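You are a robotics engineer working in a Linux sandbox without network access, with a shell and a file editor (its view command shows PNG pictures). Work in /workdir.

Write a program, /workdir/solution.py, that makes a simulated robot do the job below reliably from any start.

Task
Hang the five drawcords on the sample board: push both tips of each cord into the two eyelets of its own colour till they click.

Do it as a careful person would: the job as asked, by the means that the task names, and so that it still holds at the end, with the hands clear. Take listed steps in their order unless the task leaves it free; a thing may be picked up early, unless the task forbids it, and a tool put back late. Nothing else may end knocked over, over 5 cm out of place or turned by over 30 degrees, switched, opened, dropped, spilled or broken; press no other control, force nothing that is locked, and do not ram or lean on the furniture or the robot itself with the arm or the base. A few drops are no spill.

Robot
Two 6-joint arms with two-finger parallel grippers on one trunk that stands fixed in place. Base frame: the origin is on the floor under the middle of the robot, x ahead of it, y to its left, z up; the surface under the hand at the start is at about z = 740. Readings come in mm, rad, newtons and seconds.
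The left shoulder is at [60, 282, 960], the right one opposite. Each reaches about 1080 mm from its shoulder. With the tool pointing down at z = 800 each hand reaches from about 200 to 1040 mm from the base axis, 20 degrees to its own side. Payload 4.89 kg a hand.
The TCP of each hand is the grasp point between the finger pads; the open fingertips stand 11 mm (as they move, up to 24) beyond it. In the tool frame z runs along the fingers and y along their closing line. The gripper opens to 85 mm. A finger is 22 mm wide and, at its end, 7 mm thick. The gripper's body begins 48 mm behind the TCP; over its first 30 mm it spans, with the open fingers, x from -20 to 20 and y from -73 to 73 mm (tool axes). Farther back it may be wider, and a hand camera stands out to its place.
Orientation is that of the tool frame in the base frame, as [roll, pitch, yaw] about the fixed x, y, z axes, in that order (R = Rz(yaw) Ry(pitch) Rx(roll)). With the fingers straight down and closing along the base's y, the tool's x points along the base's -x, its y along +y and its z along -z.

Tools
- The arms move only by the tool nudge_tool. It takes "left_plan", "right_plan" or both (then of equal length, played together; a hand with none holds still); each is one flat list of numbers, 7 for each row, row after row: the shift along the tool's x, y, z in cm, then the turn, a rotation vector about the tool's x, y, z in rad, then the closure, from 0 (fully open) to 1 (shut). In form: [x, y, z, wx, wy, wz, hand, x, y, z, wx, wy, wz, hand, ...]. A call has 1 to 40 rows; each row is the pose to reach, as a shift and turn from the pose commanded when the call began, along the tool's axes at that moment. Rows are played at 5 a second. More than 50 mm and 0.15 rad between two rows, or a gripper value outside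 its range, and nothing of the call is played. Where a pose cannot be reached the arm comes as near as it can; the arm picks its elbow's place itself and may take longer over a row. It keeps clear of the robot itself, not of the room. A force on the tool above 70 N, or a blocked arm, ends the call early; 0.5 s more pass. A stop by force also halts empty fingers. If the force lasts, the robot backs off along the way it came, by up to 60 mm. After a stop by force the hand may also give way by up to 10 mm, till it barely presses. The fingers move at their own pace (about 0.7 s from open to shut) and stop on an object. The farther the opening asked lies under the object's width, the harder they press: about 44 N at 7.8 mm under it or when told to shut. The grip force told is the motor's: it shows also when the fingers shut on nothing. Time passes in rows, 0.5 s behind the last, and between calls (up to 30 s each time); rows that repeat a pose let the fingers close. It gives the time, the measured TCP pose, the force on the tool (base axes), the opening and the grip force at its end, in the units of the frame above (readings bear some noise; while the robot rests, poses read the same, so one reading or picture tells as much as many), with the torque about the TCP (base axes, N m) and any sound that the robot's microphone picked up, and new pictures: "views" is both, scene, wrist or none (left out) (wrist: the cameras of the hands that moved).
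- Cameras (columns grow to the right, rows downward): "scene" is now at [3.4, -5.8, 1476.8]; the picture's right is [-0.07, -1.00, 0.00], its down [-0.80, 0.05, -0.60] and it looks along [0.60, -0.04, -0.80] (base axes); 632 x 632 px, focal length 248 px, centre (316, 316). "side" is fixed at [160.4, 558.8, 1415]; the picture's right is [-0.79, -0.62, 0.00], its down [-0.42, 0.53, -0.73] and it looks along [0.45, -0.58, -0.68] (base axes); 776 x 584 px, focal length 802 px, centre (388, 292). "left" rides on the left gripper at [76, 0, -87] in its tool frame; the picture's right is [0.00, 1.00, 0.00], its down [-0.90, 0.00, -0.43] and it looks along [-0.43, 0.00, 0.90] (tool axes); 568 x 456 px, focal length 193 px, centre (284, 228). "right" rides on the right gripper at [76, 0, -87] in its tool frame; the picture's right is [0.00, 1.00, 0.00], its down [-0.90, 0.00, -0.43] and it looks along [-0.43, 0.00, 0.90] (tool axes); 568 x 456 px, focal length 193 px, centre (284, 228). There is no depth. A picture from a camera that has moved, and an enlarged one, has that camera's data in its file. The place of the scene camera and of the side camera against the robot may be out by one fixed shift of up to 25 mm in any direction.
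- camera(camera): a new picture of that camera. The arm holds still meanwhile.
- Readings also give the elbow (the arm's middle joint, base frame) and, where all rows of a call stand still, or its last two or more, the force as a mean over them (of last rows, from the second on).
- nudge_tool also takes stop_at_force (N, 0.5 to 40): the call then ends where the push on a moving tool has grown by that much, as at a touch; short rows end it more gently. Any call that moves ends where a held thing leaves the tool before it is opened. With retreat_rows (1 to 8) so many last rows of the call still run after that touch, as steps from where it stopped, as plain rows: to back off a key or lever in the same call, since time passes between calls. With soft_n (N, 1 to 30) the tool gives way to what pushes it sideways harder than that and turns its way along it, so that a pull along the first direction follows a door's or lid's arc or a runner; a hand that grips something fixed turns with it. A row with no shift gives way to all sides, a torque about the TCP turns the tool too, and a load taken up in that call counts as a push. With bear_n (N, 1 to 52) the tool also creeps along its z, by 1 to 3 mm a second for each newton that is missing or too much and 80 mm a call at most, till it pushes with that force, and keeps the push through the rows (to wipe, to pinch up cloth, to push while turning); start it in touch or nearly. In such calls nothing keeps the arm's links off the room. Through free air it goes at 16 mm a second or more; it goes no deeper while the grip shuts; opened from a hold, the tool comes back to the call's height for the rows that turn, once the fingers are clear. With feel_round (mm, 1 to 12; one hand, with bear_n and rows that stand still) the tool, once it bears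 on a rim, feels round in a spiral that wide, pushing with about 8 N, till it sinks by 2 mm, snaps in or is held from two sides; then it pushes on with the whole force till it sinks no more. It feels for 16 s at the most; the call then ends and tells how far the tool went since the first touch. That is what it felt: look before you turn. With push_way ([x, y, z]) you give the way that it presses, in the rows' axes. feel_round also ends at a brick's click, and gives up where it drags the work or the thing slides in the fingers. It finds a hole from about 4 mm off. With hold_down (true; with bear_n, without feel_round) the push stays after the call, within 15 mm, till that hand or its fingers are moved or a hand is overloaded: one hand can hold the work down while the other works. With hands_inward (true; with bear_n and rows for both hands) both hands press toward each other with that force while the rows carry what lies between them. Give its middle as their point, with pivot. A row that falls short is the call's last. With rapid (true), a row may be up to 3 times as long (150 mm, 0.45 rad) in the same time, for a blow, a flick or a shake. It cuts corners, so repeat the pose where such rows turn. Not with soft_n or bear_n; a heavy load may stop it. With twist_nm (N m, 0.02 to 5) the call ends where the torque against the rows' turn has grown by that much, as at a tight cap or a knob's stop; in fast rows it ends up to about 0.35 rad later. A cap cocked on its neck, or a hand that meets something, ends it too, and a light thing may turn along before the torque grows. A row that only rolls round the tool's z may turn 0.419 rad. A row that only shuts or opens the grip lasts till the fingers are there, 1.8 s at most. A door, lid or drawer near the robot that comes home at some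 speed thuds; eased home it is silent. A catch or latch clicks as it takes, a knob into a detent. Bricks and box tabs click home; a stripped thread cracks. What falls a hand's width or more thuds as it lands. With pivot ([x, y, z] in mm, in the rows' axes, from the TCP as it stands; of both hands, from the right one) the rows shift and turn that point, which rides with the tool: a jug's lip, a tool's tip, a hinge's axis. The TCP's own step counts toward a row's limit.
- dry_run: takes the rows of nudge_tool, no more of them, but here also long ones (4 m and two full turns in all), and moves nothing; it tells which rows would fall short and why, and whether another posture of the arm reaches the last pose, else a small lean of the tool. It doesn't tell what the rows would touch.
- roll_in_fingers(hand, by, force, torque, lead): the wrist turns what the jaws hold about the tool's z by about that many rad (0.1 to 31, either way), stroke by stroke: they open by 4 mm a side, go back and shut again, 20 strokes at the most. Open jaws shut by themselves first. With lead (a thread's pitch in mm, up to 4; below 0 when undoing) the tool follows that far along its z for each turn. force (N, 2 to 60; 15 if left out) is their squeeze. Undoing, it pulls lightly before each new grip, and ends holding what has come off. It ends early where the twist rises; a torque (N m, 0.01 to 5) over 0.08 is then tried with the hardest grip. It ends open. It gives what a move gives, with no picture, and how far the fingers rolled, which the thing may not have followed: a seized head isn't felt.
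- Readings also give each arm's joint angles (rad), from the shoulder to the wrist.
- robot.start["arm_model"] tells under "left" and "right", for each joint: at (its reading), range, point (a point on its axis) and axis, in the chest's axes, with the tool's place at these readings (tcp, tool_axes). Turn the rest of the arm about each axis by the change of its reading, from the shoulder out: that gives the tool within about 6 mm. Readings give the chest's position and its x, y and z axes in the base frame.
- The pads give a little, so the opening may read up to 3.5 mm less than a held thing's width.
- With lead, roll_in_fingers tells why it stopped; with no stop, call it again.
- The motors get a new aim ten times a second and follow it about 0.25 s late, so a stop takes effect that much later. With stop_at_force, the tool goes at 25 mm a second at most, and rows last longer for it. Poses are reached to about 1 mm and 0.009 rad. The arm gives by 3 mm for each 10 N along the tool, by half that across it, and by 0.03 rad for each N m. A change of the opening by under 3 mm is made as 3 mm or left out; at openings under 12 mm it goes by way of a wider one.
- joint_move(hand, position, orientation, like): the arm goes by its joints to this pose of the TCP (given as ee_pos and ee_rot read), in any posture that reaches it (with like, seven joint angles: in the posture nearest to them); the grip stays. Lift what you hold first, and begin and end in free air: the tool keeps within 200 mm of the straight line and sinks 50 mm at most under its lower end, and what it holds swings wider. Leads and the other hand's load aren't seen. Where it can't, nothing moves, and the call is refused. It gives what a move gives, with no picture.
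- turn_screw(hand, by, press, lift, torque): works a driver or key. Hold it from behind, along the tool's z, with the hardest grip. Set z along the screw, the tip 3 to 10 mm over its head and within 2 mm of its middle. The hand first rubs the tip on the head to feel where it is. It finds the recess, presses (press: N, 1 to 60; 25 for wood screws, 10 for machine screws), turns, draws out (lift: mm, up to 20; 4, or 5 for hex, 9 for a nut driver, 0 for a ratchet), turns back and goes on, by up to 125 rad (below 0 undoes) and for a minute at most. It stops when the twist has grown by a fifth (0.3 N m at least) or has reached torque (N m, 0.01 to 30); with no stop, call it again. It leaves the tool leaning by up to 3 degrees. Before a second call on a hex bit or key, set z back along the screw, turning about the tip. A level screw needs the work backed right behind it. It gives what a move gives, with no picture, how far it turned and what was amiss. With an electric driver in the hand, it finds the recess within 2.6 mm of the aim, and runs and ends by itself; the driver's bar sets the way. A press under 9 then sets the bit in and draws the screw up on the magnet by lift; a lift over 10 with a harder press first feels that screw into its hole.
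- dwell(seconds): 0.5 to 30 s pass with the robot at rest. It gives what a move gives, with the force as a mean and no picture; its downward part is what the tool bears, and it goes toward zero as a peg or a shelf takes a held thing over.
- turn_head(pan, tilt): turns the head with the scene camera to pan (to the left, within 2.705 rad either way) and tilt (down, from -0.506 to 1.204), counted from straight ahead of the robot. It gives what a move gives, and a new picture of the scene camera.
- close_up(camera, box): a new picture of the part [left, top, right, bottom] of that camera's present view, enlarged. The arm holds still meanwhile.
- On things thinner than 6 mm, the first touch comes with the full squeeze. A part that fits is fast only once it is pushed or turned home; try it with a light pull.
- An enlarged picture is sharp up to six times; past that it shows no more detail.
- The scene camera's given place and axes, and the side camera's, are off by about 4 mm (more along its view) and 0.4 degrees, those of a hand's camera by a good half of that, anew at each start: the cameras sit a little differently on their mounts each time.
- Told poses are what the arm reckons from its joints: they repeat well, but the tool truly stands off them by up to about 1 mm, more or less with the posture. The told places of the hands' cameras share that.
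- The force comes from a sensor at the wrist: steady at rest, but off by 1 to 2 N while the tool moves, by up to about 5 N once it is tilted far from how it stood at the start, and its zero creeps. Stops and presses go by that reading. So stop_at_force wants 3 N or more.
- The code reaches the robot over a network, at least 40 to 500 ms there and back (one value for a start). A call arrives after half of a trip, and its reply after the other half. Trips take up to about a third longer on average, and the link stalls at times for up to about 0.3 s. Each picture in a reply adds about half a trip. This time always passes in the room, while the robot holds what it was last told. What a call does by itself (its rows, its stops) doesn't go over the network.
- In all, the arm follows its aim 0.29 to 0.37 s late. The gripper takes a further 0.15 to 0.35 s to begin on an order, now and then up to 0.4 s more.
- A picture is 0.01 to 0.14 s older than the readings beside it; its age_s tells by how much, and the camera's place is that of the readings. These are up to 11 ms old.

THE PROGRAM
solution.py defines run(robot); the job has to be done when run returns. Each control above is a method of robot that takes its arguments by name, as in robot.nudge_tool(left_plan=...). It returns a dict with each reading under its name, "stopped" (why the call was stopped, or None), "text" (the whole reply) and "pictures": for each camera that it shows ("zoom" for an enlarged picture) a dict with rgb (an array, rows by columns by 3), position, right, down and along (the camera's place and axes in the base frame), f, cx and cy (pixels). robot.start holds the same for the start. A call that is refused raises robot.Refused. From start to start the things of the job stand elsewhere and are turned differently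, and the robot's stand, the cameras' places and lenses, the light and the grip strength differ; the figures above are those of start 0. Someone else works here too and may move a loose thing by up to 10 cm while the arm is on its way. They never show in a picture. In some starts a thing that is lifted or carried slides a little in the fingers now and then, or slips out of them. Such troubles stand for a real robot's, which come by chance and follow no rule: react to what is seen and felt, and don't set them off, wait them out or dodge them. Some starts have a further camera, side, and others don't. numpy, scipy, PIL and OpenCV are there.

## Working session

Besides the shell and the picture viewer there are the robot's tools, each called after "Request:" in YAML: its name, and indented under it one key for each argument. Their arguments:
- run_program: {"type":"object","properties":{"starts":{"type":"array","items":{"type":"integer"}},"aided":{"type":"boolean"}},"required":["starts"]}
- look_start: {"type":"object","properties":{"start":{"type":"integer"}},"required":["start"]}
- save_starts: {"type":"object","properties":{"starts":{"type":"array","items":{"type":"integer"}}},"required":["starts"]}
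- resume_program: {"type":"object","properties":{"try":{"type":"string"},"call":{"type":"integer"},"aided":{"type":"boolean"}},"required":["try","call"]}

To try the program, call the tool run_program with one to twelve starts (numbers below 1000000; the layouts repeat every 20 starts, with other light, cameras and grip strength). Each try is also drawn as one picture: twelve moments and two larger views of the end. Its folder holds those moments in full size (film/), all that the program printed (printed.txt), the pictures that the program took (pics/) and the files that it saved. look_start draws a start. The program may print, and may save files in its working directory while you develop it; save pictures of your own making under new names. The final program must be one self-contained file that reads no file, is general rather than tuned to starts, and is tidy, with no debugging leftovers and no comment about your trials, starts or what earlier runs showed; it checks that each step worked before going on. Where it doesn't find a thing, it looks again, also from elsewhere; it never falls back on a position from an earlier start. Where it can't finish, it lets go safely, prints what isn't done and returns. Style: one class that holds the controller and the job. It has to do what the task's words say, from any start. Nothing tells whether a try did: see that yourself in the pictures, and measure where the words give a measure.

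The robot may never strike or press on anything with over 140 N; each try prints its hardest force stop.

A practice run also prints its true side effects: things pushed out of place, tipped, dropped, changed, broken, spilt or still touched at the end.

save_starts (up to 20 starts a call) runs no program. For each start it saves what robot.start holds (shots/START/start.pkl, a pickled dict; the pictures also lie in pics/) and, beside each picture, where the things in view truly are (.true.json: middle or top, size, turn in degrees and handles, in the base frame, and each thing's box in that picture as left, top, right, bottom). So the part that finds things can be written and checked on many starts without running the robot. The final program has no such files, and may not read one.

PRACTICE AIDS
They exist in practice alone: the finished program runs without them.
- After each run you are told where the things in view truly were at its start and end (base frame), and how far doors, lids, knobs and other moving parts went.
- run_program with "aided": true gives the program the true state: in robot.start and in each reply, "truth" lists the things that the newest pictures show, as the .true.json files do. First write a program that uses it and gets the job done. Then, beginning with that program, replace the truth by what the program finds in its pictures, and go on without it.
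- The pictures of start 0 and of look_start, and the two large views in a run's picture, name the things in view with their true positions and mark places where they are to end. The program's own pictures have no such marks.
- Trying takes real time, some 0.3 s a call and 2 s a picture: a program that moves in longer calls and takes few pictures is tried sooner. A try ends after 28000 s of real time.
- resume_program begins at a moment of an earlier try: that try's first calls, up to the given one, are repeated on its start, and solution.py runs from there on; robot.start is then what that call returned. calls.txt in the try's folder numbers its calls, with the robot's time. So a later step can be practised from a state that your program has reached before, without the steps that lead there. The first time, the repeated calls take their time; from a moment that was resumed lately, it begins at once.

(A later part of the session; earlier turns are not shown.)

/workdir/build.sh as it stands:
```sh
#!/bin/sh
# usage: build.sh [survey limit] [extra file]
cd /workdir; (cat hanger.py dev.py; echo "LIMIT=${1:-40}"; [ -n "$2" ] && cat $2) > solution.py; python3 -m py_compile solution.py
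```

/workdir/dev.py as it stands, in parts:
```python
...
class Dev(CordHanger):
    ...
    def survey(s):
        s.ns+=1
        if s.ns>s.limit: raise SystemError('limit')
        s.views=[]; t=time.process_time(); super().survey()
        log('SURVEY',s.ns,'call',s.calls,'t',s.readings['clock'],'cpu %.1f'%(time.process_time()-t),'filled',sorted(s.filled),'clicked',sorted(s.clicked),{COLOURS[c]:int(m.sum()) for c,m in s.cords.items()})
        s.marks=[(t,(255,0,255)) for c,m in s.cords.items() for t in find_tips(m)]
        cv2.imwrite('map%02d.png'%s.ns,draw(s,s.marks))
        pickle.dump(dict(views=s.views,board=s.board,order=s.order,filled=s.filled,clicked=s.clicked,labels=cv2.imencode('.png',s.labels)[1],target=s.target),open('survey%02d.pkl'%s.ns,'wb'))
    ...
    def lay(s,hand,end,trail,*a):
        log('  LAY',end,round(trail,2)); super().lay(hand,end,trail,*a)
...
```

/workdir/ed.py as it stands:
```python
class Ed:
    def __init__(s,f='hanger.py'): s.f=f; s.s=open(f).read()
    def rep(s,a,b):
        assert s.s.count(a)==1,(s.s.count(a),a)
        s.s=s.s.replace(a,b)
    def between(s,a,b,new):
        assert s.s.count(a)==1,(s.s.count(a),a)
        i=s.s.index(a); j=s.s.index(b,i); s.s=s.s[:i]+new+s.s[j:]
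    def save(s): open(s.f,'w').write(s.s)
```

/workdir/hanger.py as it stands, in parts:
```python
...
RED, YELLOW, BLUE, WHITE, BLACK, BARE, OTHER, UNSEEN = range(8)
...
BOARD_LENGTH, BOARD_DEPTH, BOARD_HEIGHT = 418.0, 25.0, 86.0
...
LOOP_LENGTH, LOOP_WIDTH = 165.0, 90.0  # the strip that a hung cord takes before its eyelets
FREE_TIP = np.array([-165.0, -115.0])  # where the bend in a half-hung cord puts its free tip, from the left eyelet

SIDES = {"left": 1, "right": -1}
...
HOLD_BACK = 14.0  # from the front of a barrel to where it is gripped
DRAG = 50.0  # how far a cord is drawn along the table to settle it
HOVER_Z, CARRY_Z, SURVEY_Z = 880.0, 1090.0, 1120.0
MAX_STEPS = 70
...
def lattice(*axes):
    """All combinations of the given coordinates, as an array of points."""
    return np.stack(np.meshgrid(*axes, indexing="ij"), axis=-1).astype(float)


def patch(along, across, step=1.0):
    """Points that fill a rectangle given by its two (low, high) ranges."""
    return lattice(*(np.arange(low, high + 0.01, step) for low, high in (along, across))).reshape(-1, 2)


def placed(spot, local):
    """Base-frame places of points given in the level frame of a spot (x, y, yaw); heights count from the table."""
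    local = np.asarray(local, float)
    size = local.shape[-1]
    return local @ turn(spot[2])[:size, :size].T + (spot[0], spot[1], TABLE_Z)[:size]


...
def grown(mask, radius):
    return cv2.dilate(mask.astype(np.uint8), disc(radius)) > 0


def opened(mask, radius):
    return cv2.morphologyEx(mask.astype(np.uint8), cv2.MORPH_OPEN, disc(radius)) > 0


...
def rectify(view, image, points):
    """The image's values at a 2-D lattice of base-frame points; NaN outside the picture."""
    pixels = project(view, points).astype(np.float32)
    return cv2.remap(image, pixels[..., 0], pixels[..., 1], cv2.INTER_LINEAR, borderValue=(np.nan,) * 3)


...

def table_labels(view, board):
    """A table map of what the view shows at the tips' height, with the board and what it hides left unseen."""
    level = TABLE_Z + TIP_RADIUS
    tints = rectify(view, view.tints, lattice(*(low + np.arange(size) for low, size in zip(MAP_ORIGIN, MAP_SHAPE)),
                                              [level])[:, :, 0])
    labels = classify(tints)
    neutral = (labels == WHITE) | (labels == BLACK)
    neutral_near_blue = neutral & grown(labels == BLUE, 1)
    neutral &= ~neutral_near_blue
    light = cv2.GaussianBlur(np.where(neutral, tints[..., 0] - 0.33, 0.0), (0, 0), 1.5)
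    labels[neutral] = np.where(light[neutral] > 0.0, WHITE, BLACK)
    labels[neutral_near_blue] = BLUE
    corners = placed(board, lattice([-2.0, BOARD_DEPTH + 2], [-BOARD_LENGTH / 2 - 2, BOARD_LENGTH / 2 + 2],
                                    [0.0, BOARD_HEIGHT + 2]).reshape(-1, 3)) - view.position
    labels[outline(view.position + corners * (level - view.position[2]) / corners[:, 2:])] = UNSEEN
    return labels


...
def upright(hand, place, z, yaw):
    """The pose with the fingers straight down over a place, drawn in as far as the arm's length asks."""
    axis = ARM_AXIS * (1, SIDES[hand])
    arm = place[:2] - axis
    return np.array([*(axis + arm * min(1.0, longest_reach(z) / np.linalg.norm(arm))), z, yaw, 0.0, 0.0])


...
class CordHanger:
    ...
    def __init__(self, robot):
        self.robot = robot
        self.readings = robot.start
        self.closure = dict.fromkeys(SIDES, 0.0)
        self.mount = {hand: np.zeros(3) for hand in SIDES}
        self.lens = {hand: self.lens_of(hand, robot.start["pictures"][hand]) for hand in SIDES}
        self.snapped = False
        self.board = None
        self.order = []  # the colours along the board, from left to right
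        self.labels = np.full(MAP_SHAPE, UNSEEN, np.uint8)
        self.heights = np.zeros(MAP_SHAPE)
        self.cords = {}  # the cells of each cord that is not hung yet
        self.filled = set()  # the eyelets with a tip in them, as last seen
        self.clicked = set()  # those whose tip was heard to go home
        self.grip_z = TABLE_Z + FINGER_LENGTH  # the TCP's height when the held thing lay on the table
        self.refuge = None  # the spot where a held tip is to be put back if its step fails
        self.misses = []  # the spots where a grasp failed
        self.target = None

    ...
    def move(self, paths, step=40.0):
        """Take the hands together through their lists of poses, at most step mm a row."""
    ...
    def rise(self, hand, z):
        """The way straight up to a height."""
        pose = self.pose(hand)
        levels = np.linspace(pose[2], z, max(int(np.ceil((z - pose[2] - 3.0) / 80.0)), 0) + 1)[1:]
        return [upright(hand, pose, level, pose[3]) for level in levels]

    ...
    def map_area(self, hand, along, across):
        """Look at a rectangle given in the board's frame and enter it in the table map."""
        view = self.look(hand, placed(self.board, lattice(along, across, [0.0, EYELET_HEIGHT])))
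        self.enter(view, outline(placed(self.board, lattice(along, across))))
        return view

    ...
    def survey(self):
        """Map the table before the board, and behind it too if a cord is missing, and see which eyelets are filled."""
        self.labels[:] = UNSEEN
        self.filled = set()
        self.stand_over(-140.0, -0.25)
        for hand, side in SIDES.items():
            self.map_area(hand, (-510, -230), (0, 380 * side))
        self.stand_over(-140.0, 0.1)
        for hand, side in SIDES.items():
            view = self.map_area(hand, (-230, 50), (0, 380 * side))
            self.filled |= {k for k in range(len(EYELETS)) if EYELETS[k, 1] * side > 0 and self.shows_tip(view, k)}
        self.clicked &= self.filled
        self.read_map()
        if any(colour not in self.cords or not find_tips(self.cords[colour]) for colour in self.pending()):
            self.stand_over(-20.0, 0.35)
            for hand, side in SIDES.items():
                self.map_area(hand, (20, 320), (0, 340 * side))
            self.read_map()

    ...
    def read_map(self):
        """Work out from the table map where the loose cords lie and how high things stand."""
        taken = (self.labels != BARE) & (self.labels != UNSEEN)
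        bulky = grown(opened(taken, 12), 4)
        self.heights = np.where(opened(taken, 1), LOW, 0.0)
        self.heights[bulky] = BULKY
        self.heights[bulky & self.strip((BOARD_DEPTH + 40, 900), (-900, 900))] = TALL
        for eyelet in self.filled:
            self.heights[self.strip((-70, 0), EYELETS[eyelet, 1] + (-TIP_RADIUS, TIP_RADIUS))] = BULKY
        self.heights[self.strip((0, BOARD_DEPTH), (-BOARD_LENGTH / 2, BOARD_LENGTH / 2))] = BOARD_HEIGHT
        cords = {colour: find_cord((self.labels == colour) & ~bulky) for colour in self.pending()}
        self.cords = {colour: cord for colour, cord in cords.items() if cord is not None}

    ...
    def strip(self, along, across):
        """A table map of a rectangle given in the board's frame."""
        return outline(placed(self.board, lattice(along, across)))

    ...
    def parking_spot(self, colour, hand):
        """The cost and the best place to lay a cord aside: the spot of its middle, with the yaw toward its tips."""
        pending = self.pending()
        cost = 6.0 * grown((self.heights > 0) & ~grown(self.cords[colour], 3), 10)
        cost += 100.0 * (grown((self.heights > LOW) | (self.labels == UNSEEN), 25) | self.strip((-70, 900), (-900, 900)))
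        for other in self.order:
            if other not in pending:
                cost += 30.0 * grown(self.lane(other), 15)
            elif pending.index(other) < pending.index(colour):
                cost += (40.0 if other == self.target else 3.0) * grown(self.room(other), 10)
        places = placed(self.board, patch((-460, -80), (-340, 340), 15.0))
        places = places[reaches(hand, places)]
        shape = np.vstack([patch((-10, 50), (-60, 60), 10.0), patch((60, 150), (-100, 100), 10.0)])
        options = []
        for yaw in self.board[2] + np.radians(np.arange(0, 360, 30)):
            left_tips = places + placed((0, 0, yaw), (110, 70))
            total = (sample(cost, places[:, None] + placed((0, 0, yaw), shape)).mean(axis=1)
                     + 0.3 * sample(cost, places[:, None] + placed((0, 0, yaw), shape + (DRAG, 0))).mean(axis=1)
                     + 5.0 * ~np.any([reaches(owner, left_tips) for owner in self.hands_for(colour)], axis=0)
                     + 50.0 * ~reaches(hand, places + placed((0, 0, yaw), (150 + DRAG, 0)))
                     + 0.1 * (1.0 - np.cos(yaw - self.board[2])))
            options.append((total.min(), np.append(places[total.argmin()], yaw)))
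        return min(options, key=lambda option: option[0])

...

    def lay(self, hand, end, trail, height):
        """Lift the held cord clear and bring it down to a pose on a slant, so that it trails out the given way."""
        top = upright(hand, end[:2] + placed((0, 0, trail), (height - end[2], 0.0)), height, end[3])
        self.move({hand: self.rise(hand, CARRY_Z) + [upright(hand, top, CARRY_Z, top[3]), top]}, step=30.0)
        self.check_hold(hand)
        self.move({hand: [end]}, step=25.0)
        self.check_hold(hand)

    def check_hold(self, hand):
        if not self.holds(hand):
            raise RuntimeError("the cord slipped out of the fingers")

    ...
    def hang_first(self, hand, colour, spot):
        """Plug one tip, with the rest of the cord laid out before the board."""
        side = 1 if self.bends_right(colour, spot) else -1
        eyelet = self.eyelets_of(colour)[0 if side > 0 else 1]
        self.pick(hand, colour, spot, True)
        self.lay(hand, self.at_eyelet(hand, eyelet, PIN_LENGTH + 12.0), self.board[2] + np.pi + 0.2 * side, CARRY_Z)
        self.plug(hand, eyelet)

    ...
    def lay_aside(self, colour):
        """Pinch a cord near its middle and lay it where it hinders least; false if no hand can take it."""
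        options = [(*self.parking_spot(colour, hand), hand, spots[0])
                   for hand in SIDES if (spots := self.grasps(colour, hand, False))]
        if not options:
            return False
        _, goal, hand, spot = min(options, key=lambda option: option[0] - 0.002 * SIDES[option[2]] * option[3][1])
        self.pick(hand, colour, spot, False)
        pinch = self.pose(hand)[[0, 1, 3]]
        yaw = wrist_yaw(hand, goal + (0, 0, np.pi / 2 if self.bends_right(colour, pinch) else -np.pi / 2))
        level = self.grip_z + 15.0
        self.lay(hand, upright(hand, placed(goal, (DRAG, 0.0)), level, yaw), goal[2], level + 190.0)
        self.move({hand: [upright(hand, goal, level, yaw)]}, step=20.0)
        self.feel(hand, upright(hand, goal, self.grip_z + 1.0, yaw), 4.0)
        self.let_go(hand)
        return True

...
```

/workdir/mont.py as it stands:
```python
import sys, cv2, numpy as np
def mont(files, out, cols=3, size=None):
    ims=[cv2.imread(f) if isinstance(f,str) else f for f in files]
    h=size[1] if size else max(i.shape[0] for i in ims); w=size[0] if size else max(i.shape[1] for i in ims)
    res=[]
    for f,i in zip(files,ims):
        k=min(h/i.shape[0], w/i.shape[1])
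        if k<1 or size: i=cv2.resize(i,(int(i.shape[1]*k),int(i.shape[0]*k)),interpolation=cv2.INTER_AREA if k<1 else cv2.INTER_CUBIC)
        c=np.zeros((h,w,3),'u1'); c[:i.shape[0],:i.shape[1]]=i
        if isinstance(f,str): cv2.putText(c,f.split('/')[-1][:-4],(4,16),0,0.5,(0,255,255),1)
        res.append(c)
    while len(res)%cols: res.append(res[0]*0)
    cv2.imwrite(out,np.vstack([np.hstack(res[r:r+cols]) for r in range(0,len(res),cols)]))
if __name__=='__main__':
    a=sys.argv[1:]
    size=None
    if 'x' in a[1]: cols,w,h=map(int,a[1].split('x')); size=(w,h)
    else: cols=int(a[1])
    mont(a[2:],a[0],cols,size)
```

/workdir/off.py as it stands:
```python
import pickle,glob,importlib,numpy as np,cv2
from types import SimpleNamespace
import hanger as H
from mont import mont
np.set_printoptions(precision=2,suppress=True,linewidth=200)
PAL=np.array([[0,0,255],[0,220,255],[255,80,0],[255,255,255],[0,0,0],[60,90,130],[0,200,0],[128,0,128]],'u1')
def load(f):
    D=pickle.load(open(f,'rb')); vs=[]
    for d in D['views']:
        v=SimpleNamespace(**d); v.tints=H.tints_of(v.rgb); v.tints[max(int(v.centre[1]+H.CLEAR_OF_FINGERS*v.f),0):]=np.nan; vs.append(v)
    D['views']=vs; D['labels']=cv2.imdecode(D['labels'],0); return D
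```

View /workdir/view/a.png

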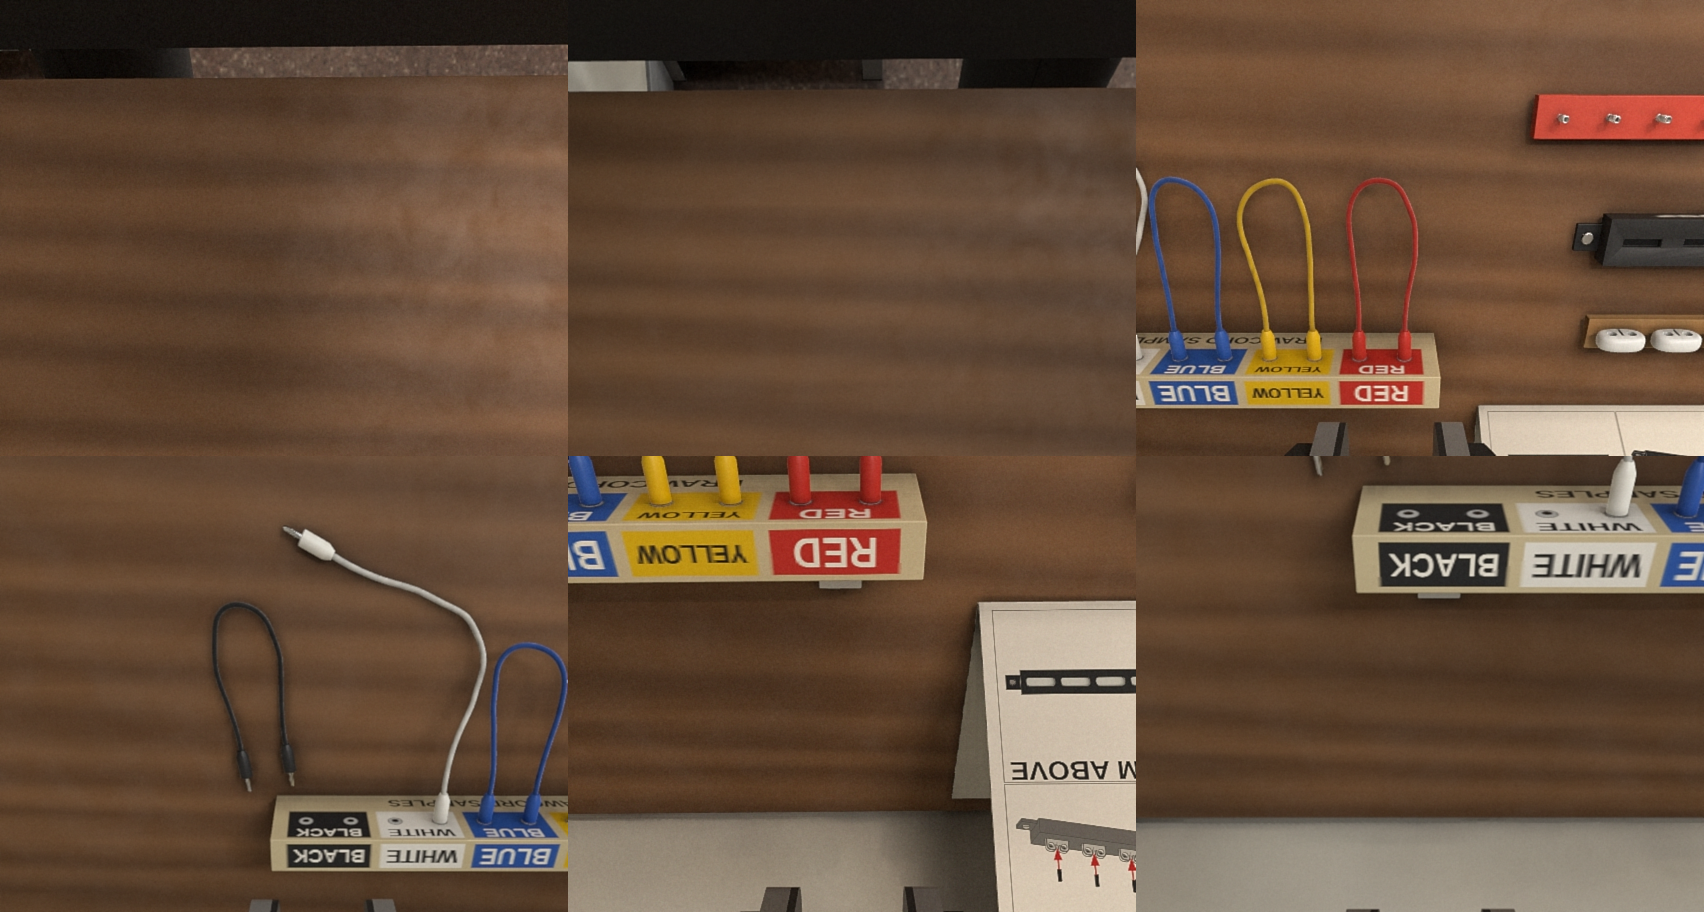

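```bash
cd /workdir && python3 - <<'E'
from ed import Ed
e=Ed()
e.rep('''def table_labels(view, board):''','''def table_edge(view, board):
    """Where the table ends before the board: the first sharp line that runs across the view."""
    along = np.arange(-600.0, -300.0)
    tints = rectify(view, view.tints, placed(board, lattice(along, np.arange(-300.0, 300.0, 3.0), [0.0])[:, :, 0]))
    change = np.linalg.norm(tints[6:] - tints[:-6], axis=-1)
    sharp = (change > 0.2).sum(axis=1) > 0.45 * np.maximum(np.isfinite(change).sum(axis=1), 60)
    return along[3:-3][sharp].max() if sharp.any() else along[0]


def table_labels(view, board):''')
e.rep('''lattice([-2.0, BOARD_DEPTH + 2], [-BOARD_LENGTH / 2 - 2, BOARD_LENGTH / 2 + 2],
                                    [0.0, BOARD_HEIGHT + 2])''','''lattice([-2.0, BOARD_DEPTH + 5], [-BOARD_LENGTH / 2 - 3, BOARD_LENGTH / 2 + 3],
                                    [0.0, BOARD_HEIGHT + 4])''')
e.rep('''        for hand, side in SIDES.items():
            self.map_area(hand, (-510, -230), (0, 380 * side))
''','''        views = [self.map_area(hand, (-510, -230), (0, 380 * side)) for hand, side in SIDES.items()]
        if self.edge is None:
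            self.edge = max(table_edge(view, self.board) for view in views)
''')
e.rep('''        self.order = []''','''        self.edge = None  # where the table ends, in the board's frame
        self.order = []''')
e.rep('''        taken = (self.labels != BARE) & (self.labels != UNSEEN)
        bulky = grown(opened(taken, 12), 4)
''','''        self.labels[self.strip((-900, self.edge), (-900, 900))] = UNSEEN
        taken = (self.labels != BARE) & (self.labels != UNSEEN)
        bulky = grown(opened(~opened(~taken, 1), 13), 7)
''')
e.between('    def lay(self','    def check_hold','''    def lay(self, hand, end, trail, drop):
        """Lift the held cord clear, then bring it down this far on a slant to a pose, so that it trails out behind."""
        top = upright(hand, end[:2] + placed((0, 0, trail), (SLANT * drop, 0.0)), end[2] + drop, end[3])
        self.move({hand: self.rise(hand, CARRY_Z) + [upright(hand, top, CARRY_Z, top[3]), top]}, step=30.0)
        self.check_hold(hand)
        self.move({hand: [end]}, step=25.0)
        self.check_hold(hand)

''')
e.rep("DRAG = 50.0  # how far a cord is drawn along the table to settle it\n","SLANT = 1.4  # run over drop when a cord is laid down: enough to keep it drawn out\n")
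e.rep("self.board[2] + np.pi + 0.2 * side, CARRY_Z)","self.board[2] + np.pi + 0.2 * side, 200.0)")
e.rep('''        level = self.grip_z + 15.0
        self.lay(hand, upright(hand, placed(goal, (DRAG, 0.0)), level, yaw), goal[2], level + 190.0)
        self.move({hand: [upright(hand, goal, level, yaw)]}, step=20.0)
''','''        self.lay(hand, upright(hand, goal, self.grip_z + 15.0, yaw), goal[2], 170.0)
''')
e.rep("shape + (DRAG, 0)","shape + (50, 0)"); e.rep("(150 + DRAG, 0)","(SLANT * 170, 0)")
e.rep("patch((60, 150), (-100, 100), 10.0)","patch((60, 170), (-95, 95), 10.0)"); e.rep("(110, 70)","(130, 70)")
e.rep("np.array([-165.0, -115.0])","np.array([-175.0, -115.0])")
e.save()
d=Ed('dev.py')
d.rep("'clicked',sorted(s.clicked),","'clicked',len(s.clicked),'edge',s.edge,")
d.save()
E
cat > t1.py <<'E'
from off import *
for k in (1,4,9):
    D=load('runs/013_start0/survey%02d.pkl'%k)
    print([H.table_edge(v,D['board']) for v in D['views'][:2]])
E
python3 t1.py; ./build.sh 22
```

```text
[np.float64(-502.0), np.float64(-502.0)]
[np.float64(-502.0), np.float64(-502.0)]
[np.float64(-502.0), np.float64(-502.0)]
```

Request:
run_program:
  starts: [1,11,15]
  aided: true

```text
start 1: the program ran to its end; ended at 407 s after 257 calls; force stops 0; side effects: none; picture: runs/014_start1/film.png
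truly, at the start (base frame, mm): red drawcord middle [509.0, 51.0, 743.0]; red cord tip middle [583.0, 101.0, 746.0], turned -70.0 degrees; red cord tip middle [597.0, 62.0, 746.0], turned -70.0 degrees; yellow drawcord middle [569.0, 149.0, 743.0]; yellow cord tip middle [658.0, 154.0, 746.0], turned -100.0 degrees; yellow cord tip middle [650.0, 113.0, 746.0], turned -100.0 degrees; blue drawcord middle [487.0, -63.0, 743.0]; blue cord tip middle [576.0, -63.0, 746.0], turned -104.0 degrees; blue cord tip middle [566.0, -104.0, 746.0], turned -104.0 degrees; white drawcord middle [577.0, -87.0, 746.0]; white cord tip middle [663.0, -85.0, 746.0], turned -99.0 degrees; white cord tip middle [656.0, -126.0, 746.0], turned -99.0 degrees; black drawcord middle [634.0, -270.0, 743.0]; black cord tip middle [718.0, -241.0, 746.0], turned -84.0 degrees; black cord tip middle [722.0, -283.0, 746.0], turned -84.0 degrees; large lock housing middle [685.0, 374.0, 766.0], turned -90.0 degrees
truly, at the end (base frame, mm): red drawcord middle [599.0, 153.0, 779.0]; red cord tip middle [684.0, 172.0, 792.0], turned -90.0 degrees; red cord tip middle [684.0, 132.0, 792.0], turned -90.0 degrees; yellow drawcord middle [599.0, 73.0, 778.0]; yellow cord tip middle [684.0, 92.0, 792.0], turned -90.0 degrees; yellow cord tip middle [684.0, 52.0, 792.0], turned -90.0 degrees; blue drawcord middle [599.0, -7.0, 778.0]; blue cord tip middle [684.0, 12.0, 792.0], turned -90.0 degrees; blue cord tip middle [684.0, -28.0, 792.0], turned -90.0 degrees; white drawcord middle [600.0, -82.0, 782.0]; white cord tip middle [684.0, -68.0, 792.0], turned -90.0 degrees; white cord tip middle [684.0, -108.0, 792.0], turned -90.0 degrees; black drawcord middle [599.0, -166.0, 780.0]; black cord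 tip middle [684.0, -148.0, 792.0], turned -90.0 degrees; black cord tip middle [684.0, -188.0, 792.0], turned -90.0 degrees; large lock spring middle [500.0, 290.0, 763.0], turned -90.0 degrees
All five cords are hung.
surveys 15 clock 407.1

start 11: the program ran to its end; ended at 539 s after 353 calls; force stops 0; side effects: none; picture: runs/014_start11/film.png
truly, at the start (base frame, mm): red drawcord middle [622.0, 106.0, 743.0]; red cord tip middle [712.0, 94.0, 746.0], turned -121.0 degrees; red cord tip middle [691.0, 58.0, 746.0], turned -121.0 degrees; yellow drawcord middle [563.0, 161.0, 743.0]; yellow cord tip middle [650.0, 180.0, 746.0], turned -91.0 degrees; yellow cord tip middle [649.0, 138.0, 746.0], turned -91.0 degrees; blue drawcord middle [884.0, -64.0, 755.0]; blue cord tip middle [854.0, -70.0, 752.0], turned -69.0 degrees; white drawcord middle [630.0, -37.0, 743.0]; white cord tip middle [713.0, -69.0, 746.0], turned -125.0 degrees; white cord tip middle [689.0, -104.0, 746.0], turned -125.0 degrees; black drawcord middle [510.0, -155.0, 743.0]; black cord tip middle [599.0, -148.0, 746.0], turned -98.0 degrees; black cord tip middle [593.0, -189.0, 746.0], turned -98.0 degrees; large lock spring middle [550.0, 290.0, 763.0], turned -90.0 degrees; spring rack middle [550.0, 347.0, 750.0], turned -90.0 degrees
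truly, at the end (base frame, mm): red drawcord middle [652.0, 138.0, 779.0]; red cord tip middle [734.0, 172.0, 792.0], turned -90.0 degrees; red cord tip middle [734.0, 132.0, 792.0], turned -90.0 degrees; yellow drawcord middle [649.0, 73.0, 778.0]; yellow cord tip middle [733.0, 92.0, 792.0], turned -90.0 degrees; yellow cord tip middle [734.0, 52.0, 792.0], turned -90.0 degrees; blue drawcord middle [425.0, -285.0, 755.0]; blue cord tip middle [380.0, -332.0, 746.0], turned 42.0 degrees; blue cord tip middle [450.0, -311.0, 750.0], turned 45.0 degrees; white drawcord middle [328.0, 154.0, 743.0]; white cord tip middle [399.0, 233.0, 746.0], turned -61.0 degrees; white cord tip middle [420.0, 103.0, 746.0], turned -99.0 degrees; black drawcord middle [327.0, -12.0, 743.0]; black cord tip middle [405.0, 58.0, 746.0], turned -68.0 degrees; black cord tip middle [413.0, -72.0, 746.0], turned -105.0 degrees; large lock spring middle [550.0, 290.0, 763.0], turned -90.0 degrees
Setback: the blue cord can't be taken where it was seen
Setback: the blue cord can't be taken where it was seen
Setback: the blue cord can't be taken where it was seen
Setback: the blue cord can't be taken where it was seen
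Setback: the blue cord can't be taken where it was seen
Setback: the blue cord can't be taken where it was seen
Setback: the blue cord can't be taken where it was seen
Setback: the blue cord can't be taken where it was seen
Setback: the blue cord can't be taken where it was seen
limit
surveys 23 clock 539.3

start 15: the program ran to its end; ended at 480 s after 353 calls; force stops 0; side effects: none; picture: runs/014_start15/film.png
truly, at the start (base frame, mm): red drawcord middle [489.0, 52.0, 743.0]; red cord tip middle [571.0, 87.0, 746.0], turned -81.0 degrees; red cord tip middle [577.0, 45.0, 746.0], turned -81.0 degrees; yellow drawcord middle [497.0, 161.0, 743.0]; yellow cord tip middle [568.0, 214.0, 746.0], turned -67.0 degrees; yellow cord tip middle [585.0, 176.0, 746.0], turned -67.0 degrees; blue drawcord middle [501.0, -94.0, 743.0]; blue cord tip middle [588.0, -73.0, 746.0], turned -90.0 degrees; blue cord tip middle [588.0, -115.0, 746.0], turned -90.0 degrees; white drawcord middle [929.0, -96.0, 761.0]; white cord tip middle [962.0, -68.0, 746.0], turned 34.0 degrees; white cord tip middle [969.0, -43.0, 747.0], turned 33.0 degrees; black drawcord middle [540.0, -207.0, 743.0]; black cord tip middle [628.0, -218.0, 746.0], turned -111.0 degrees; black cord tip middle [613.0, -257.0, 746.0], turned -111.0 degrees; large lock spring middle [500.0, 290.0, 763.0], turned -90.0 degrees
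truly, at the end (base frame, mm): red drawcord middle [599.0, 153.0, 780.0]; red cord tip middle [684.0, 173.0, 792.0], turned -90.0 degrees; red cord tip middle [684.0, 133.0, 792.0], turned -90.0 degrees; yellow drawcord middle [599.0, 73.0, 778.0]; yellow cord tip middle [684.0, 93.0, 792.0], turned -90.0 degrees; yellow cord tip middle [684.0, 53.0, 792.0], turned -90.0 degrees; blue drawcord middle [599.0, -6.0, 778.0]; blue cord tip middle [684.0, 13.0, 792.0], turned -90.0 degrees; blue cord tip middle [684.0, -27.0, 792.0], turned -90.0 degrees; white drawcord middle [929.0, -96.0, 761.0]; white cord tip middle [962.0, -68.0, 746.0], turned 34.0 degrees; white cord tip middle [969.0, -43.0, 747.0], turned 33.0 degrees; black drawcord middle [599.0, -166.0, 780.0]; black cord tip middle [684.0, -147.0, 792.0], turned -90.0 degrees; black cord tip middle [684.0, -187.0, 792.0], turned -90.0 degrees; large lock housing middle [685.0, 375.0, 766.0], turned -90.0 degrees
Setback: no cord that is left can be taken
Setback: no cord that is left can be taken
Setback: no cord that is left can be taken
Setback: no cord that is left can be taken
Setback: no cord that is left can be taken
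Setback: no cord that is left can be taken
Setback: no cord that is left can be taken
Setback: no cord that is left can be taken
Setback: no cord that is left can be taken
Setback: no cord that is left can be taken
Setback: no cord that is left can be taken
limit
surveys 23 clock 480.1
```

```bash
cd /workdir; ls; wc -l hanger.py dev.py; cat build.sh show.sh ed.py off.py dev.py
```

```text
__pycache__
build.sh
data.py
dev.py
ed.py
exp.py
hanger.py
mont.py
off.py
pics
runs
shots
show.sh
solution.py
start0
t1.py
t2.py
tv.py
util.py
view
vis.py
xlib.py
  835 hanger.py
   66 dev.py
  901 total
#!/bin/sh
# usage: build.sh [survey limit] [extra file]
cd /workdir; (cat hanger.py dev.py; echo "LIMIT=${1:-40}"; [ -n "$2" ] && cat $2) > solution.py; python3 -m py_compile solution.py
#!/bin/sh
# usage: show.sh run_dir [cols]
cd /workdir; grep -E -v '^    [0-9]' $1/log.txt | grep -v '^  LAY' | sed -E "s/ cpu [0-9.]+//; s/filled \[[^]]*\] //; s/ \{.*//" | cut -c1-150
python3 mont.py view/a.png ${2:-7}x274x290 $1/map*.png
class Ed:
    def __init__(s,f='hanger.py'): s.f=f; s.s=open(f).read()
    def rep(s,a,b):
        assert s.s.count(a)==1,(s.s.count(a),a)
        s.s=s.s.replace(a,b)
    def between(s,a,b,new):
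        assert s.s.count(a)==1,(s.s.count(a),a)
        i=s.s.index(a); j=s.s.index(b,i); s.s=s.s[:i]+new+s.s[j:]
    def save(s): open(s.f,'w').write(s.s)
import pickle,glob,importlib,numpy as np,cv2
from types import SimpleNamespace
import hanger as H
from mont import mont
np.set_printoptions(precision=2,suppress=True,linewidth=200)
PAL=np.array([[0,0,255],[0,220,255],[255,80,0],[255,255,255],[0,0,0],[60,90,130],[0,200,0],[128,0,128]],'u1')
def load(f):
    D=pickle.load(open(f,'rb')); vs=[]
    for d in D['views']:
        v=SimpleNamespace(**d); v.tints=H.tints_of(v.rgb); v.tints[max(int(v.centre[1]+H.CLEAR_OF_FINGERS*v.f),0):]=np.nan; vs.append(v)
    D['views']=vs; D['labels']=cv2.imdecode(D['labels'],0); return D


# ---- development hooks
import sys, time, pickle, traceback
np.set_printoptions(precision=2, suppress=True, linewidth=200)
PAL=np.array([[0,0,255],[0,220,255],[255,80,0],[255,255,255],[0,0,0],[60,90,130],[0,200,0],[128,0,128]],'u1')
LOG=None
def log(*a): print(*a,file=LOG,flush=True)
def draw(s,marks=()):
    im=PAL[s.labels].copy(); im[s.heights>LOW]=(im[s.heights>LOW]*0.5+(0,100,0)).astype('u1')
    for c,m in s.cords.items():
        im[grown(m,3)&~grown(m,2)]=(PAL[c]*0.5+60).astype('u1')
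    for sp,col in marks:
        a=(sp[:2]-MAP_ORIGIN)[::-1]; b=(placed(sp,(35.0,0))-MAP_ORIGIN)[::-1]
        cv2.circle(im,tuple(a.astype(int)),9,col,1); cv2.line(im,tuple(a.astype(int)),tuple(b.astype(int)),col,2)
    return np.ascontiguousarray(im[::-1,::-1][60:,130:-130])
class Dev(CordHanger):
    n=0; calls=0; ns=0; limit=1e9
    def play(s,rows,**o):
        super().play(rows,**o); r=s.readings; s.calls+=1
        extra=[l for l in r['text'].split('\n') if not l.startswith(('left','right','clock','chest','head'))]
        for h in rows:
            log('   ',s.calls,r['clock'],h[0],len(rows[h]),s.pose(h),'err',(s.pose(h)-rows[h][-1])[:3],'F',r[h+'_contact_force'],'w',r[h+'_gripper_width'],o or '',(r['stopped'] or '')[14:70],[e[:70] for e in extra if e and not e.startswith('stopped')] or '')
    def look(s,hand,points,**k):
        s.calls+=1; v=super().look(hand,points,**k); s.views.append({k:x for k,x in vars(v).items() if k!='tints'}); return v
    views=[]
    def survey(s):
        s.ns+=1
        if s.ns>s.limit: raise SystemError('limit')
        s.views=[]; t=time.process_time(); super().survey()
        log('SURVEY',s.ns,'call',s.calls,'t',s.readings['clock'],'cpu %.1f'%(time.process_time()-t),'filled',sorted(s.filled),'clicked',len(s.clicked),'edge',s.edge,{COLOURS[c]:int(m.sum()) for c,m in s.cords.items()})
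        s.marks=[(t,(255,0,255)) for c,m in s.cords.items() for t in find_tips(m)]
        cv2.imwrite('map%02d.png'%s.ns,draw(s,s.marks))
        pickle.dump(dict(views=s.views,board=s.board,order=s.order,filled=s.filled,clicked=s.clicked,labels=cv2.imencode('.png',s.labels)[1],target=s.target),open('survey%02d.pkl'%s.ns,'wb'))
    def pick(s,hand,colour,spot,by_tip):
        log('  PICK',hand,COLOURS[colour],spot,'tip' if by_tip else 'pinch','target',COLOURS[s.target])
        s.marks.append((spot,(0,255,0))); cv2.imwrite('map%02d.png'%s.ns,draw(s,s.marks))
        try: super().pick(hand,colour,spot,by_tip)
        except RuntimeError:
            cv2.imwrite('miss%02d.png'%s.ns,draw(s,s.marks)); raise
    def lay(s,hand,end,trail,*a):
        log('  LAY',end,round(trail,2)); super().lay(hand,end,trail,*a)
    def plug(s,hand,eyelet):
        t=s.readings['clock']; s.seat=None
        try: super().plug(hand,eyelet)
        finally: log('  PLUG',hand,eyelet,eyelet in s.clicked,'t %.1f'%(s.readings['clock']-t),'seat',None if s.seat is None else s.seat-s.at_eyelet(hand,eyelet,0.0))
    def let_go(s,hand):
        s.seat=s.pose(hand); super().let_go(hand)
    def finish_cord(s,colour):
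        k=min(s.filled&set(s.eyelets_of(colour)))
        for t in find_tips(s.cords[colour]) if colour in s.cords else []:
            log('  FREE',COLOURS[colour],k,(t[:2]-placed(s.board,EYELETS[k])[:2]).round(),round(np.degrees(t[2])))
        return super().finish_cord(colour)
    def unplug(s,hand,eyelet):
        log('  UNPLUG',hand,eyelet); super().unplug(hand,eyelet)
    def free_hands(s):
        log('  SETBACK',sys.exc_info()[1]); super().free_hands()
    def locate_board(s):
        ok=super().locate_board(); log('BOARD',s.board,s.order,s.mount); return ok
def run(robot):
    global LOG
    LOG=open('log.txt','w'); d=Dev(robot); d.limit=LIMIT
    try: d.run()
    except SystemError: print('limit')
    except Exception: traceback.print_exc(file=LOG); LOG.flush(); raise
    print('surveys',d.ns,'clock',d.readings['clock'])
```

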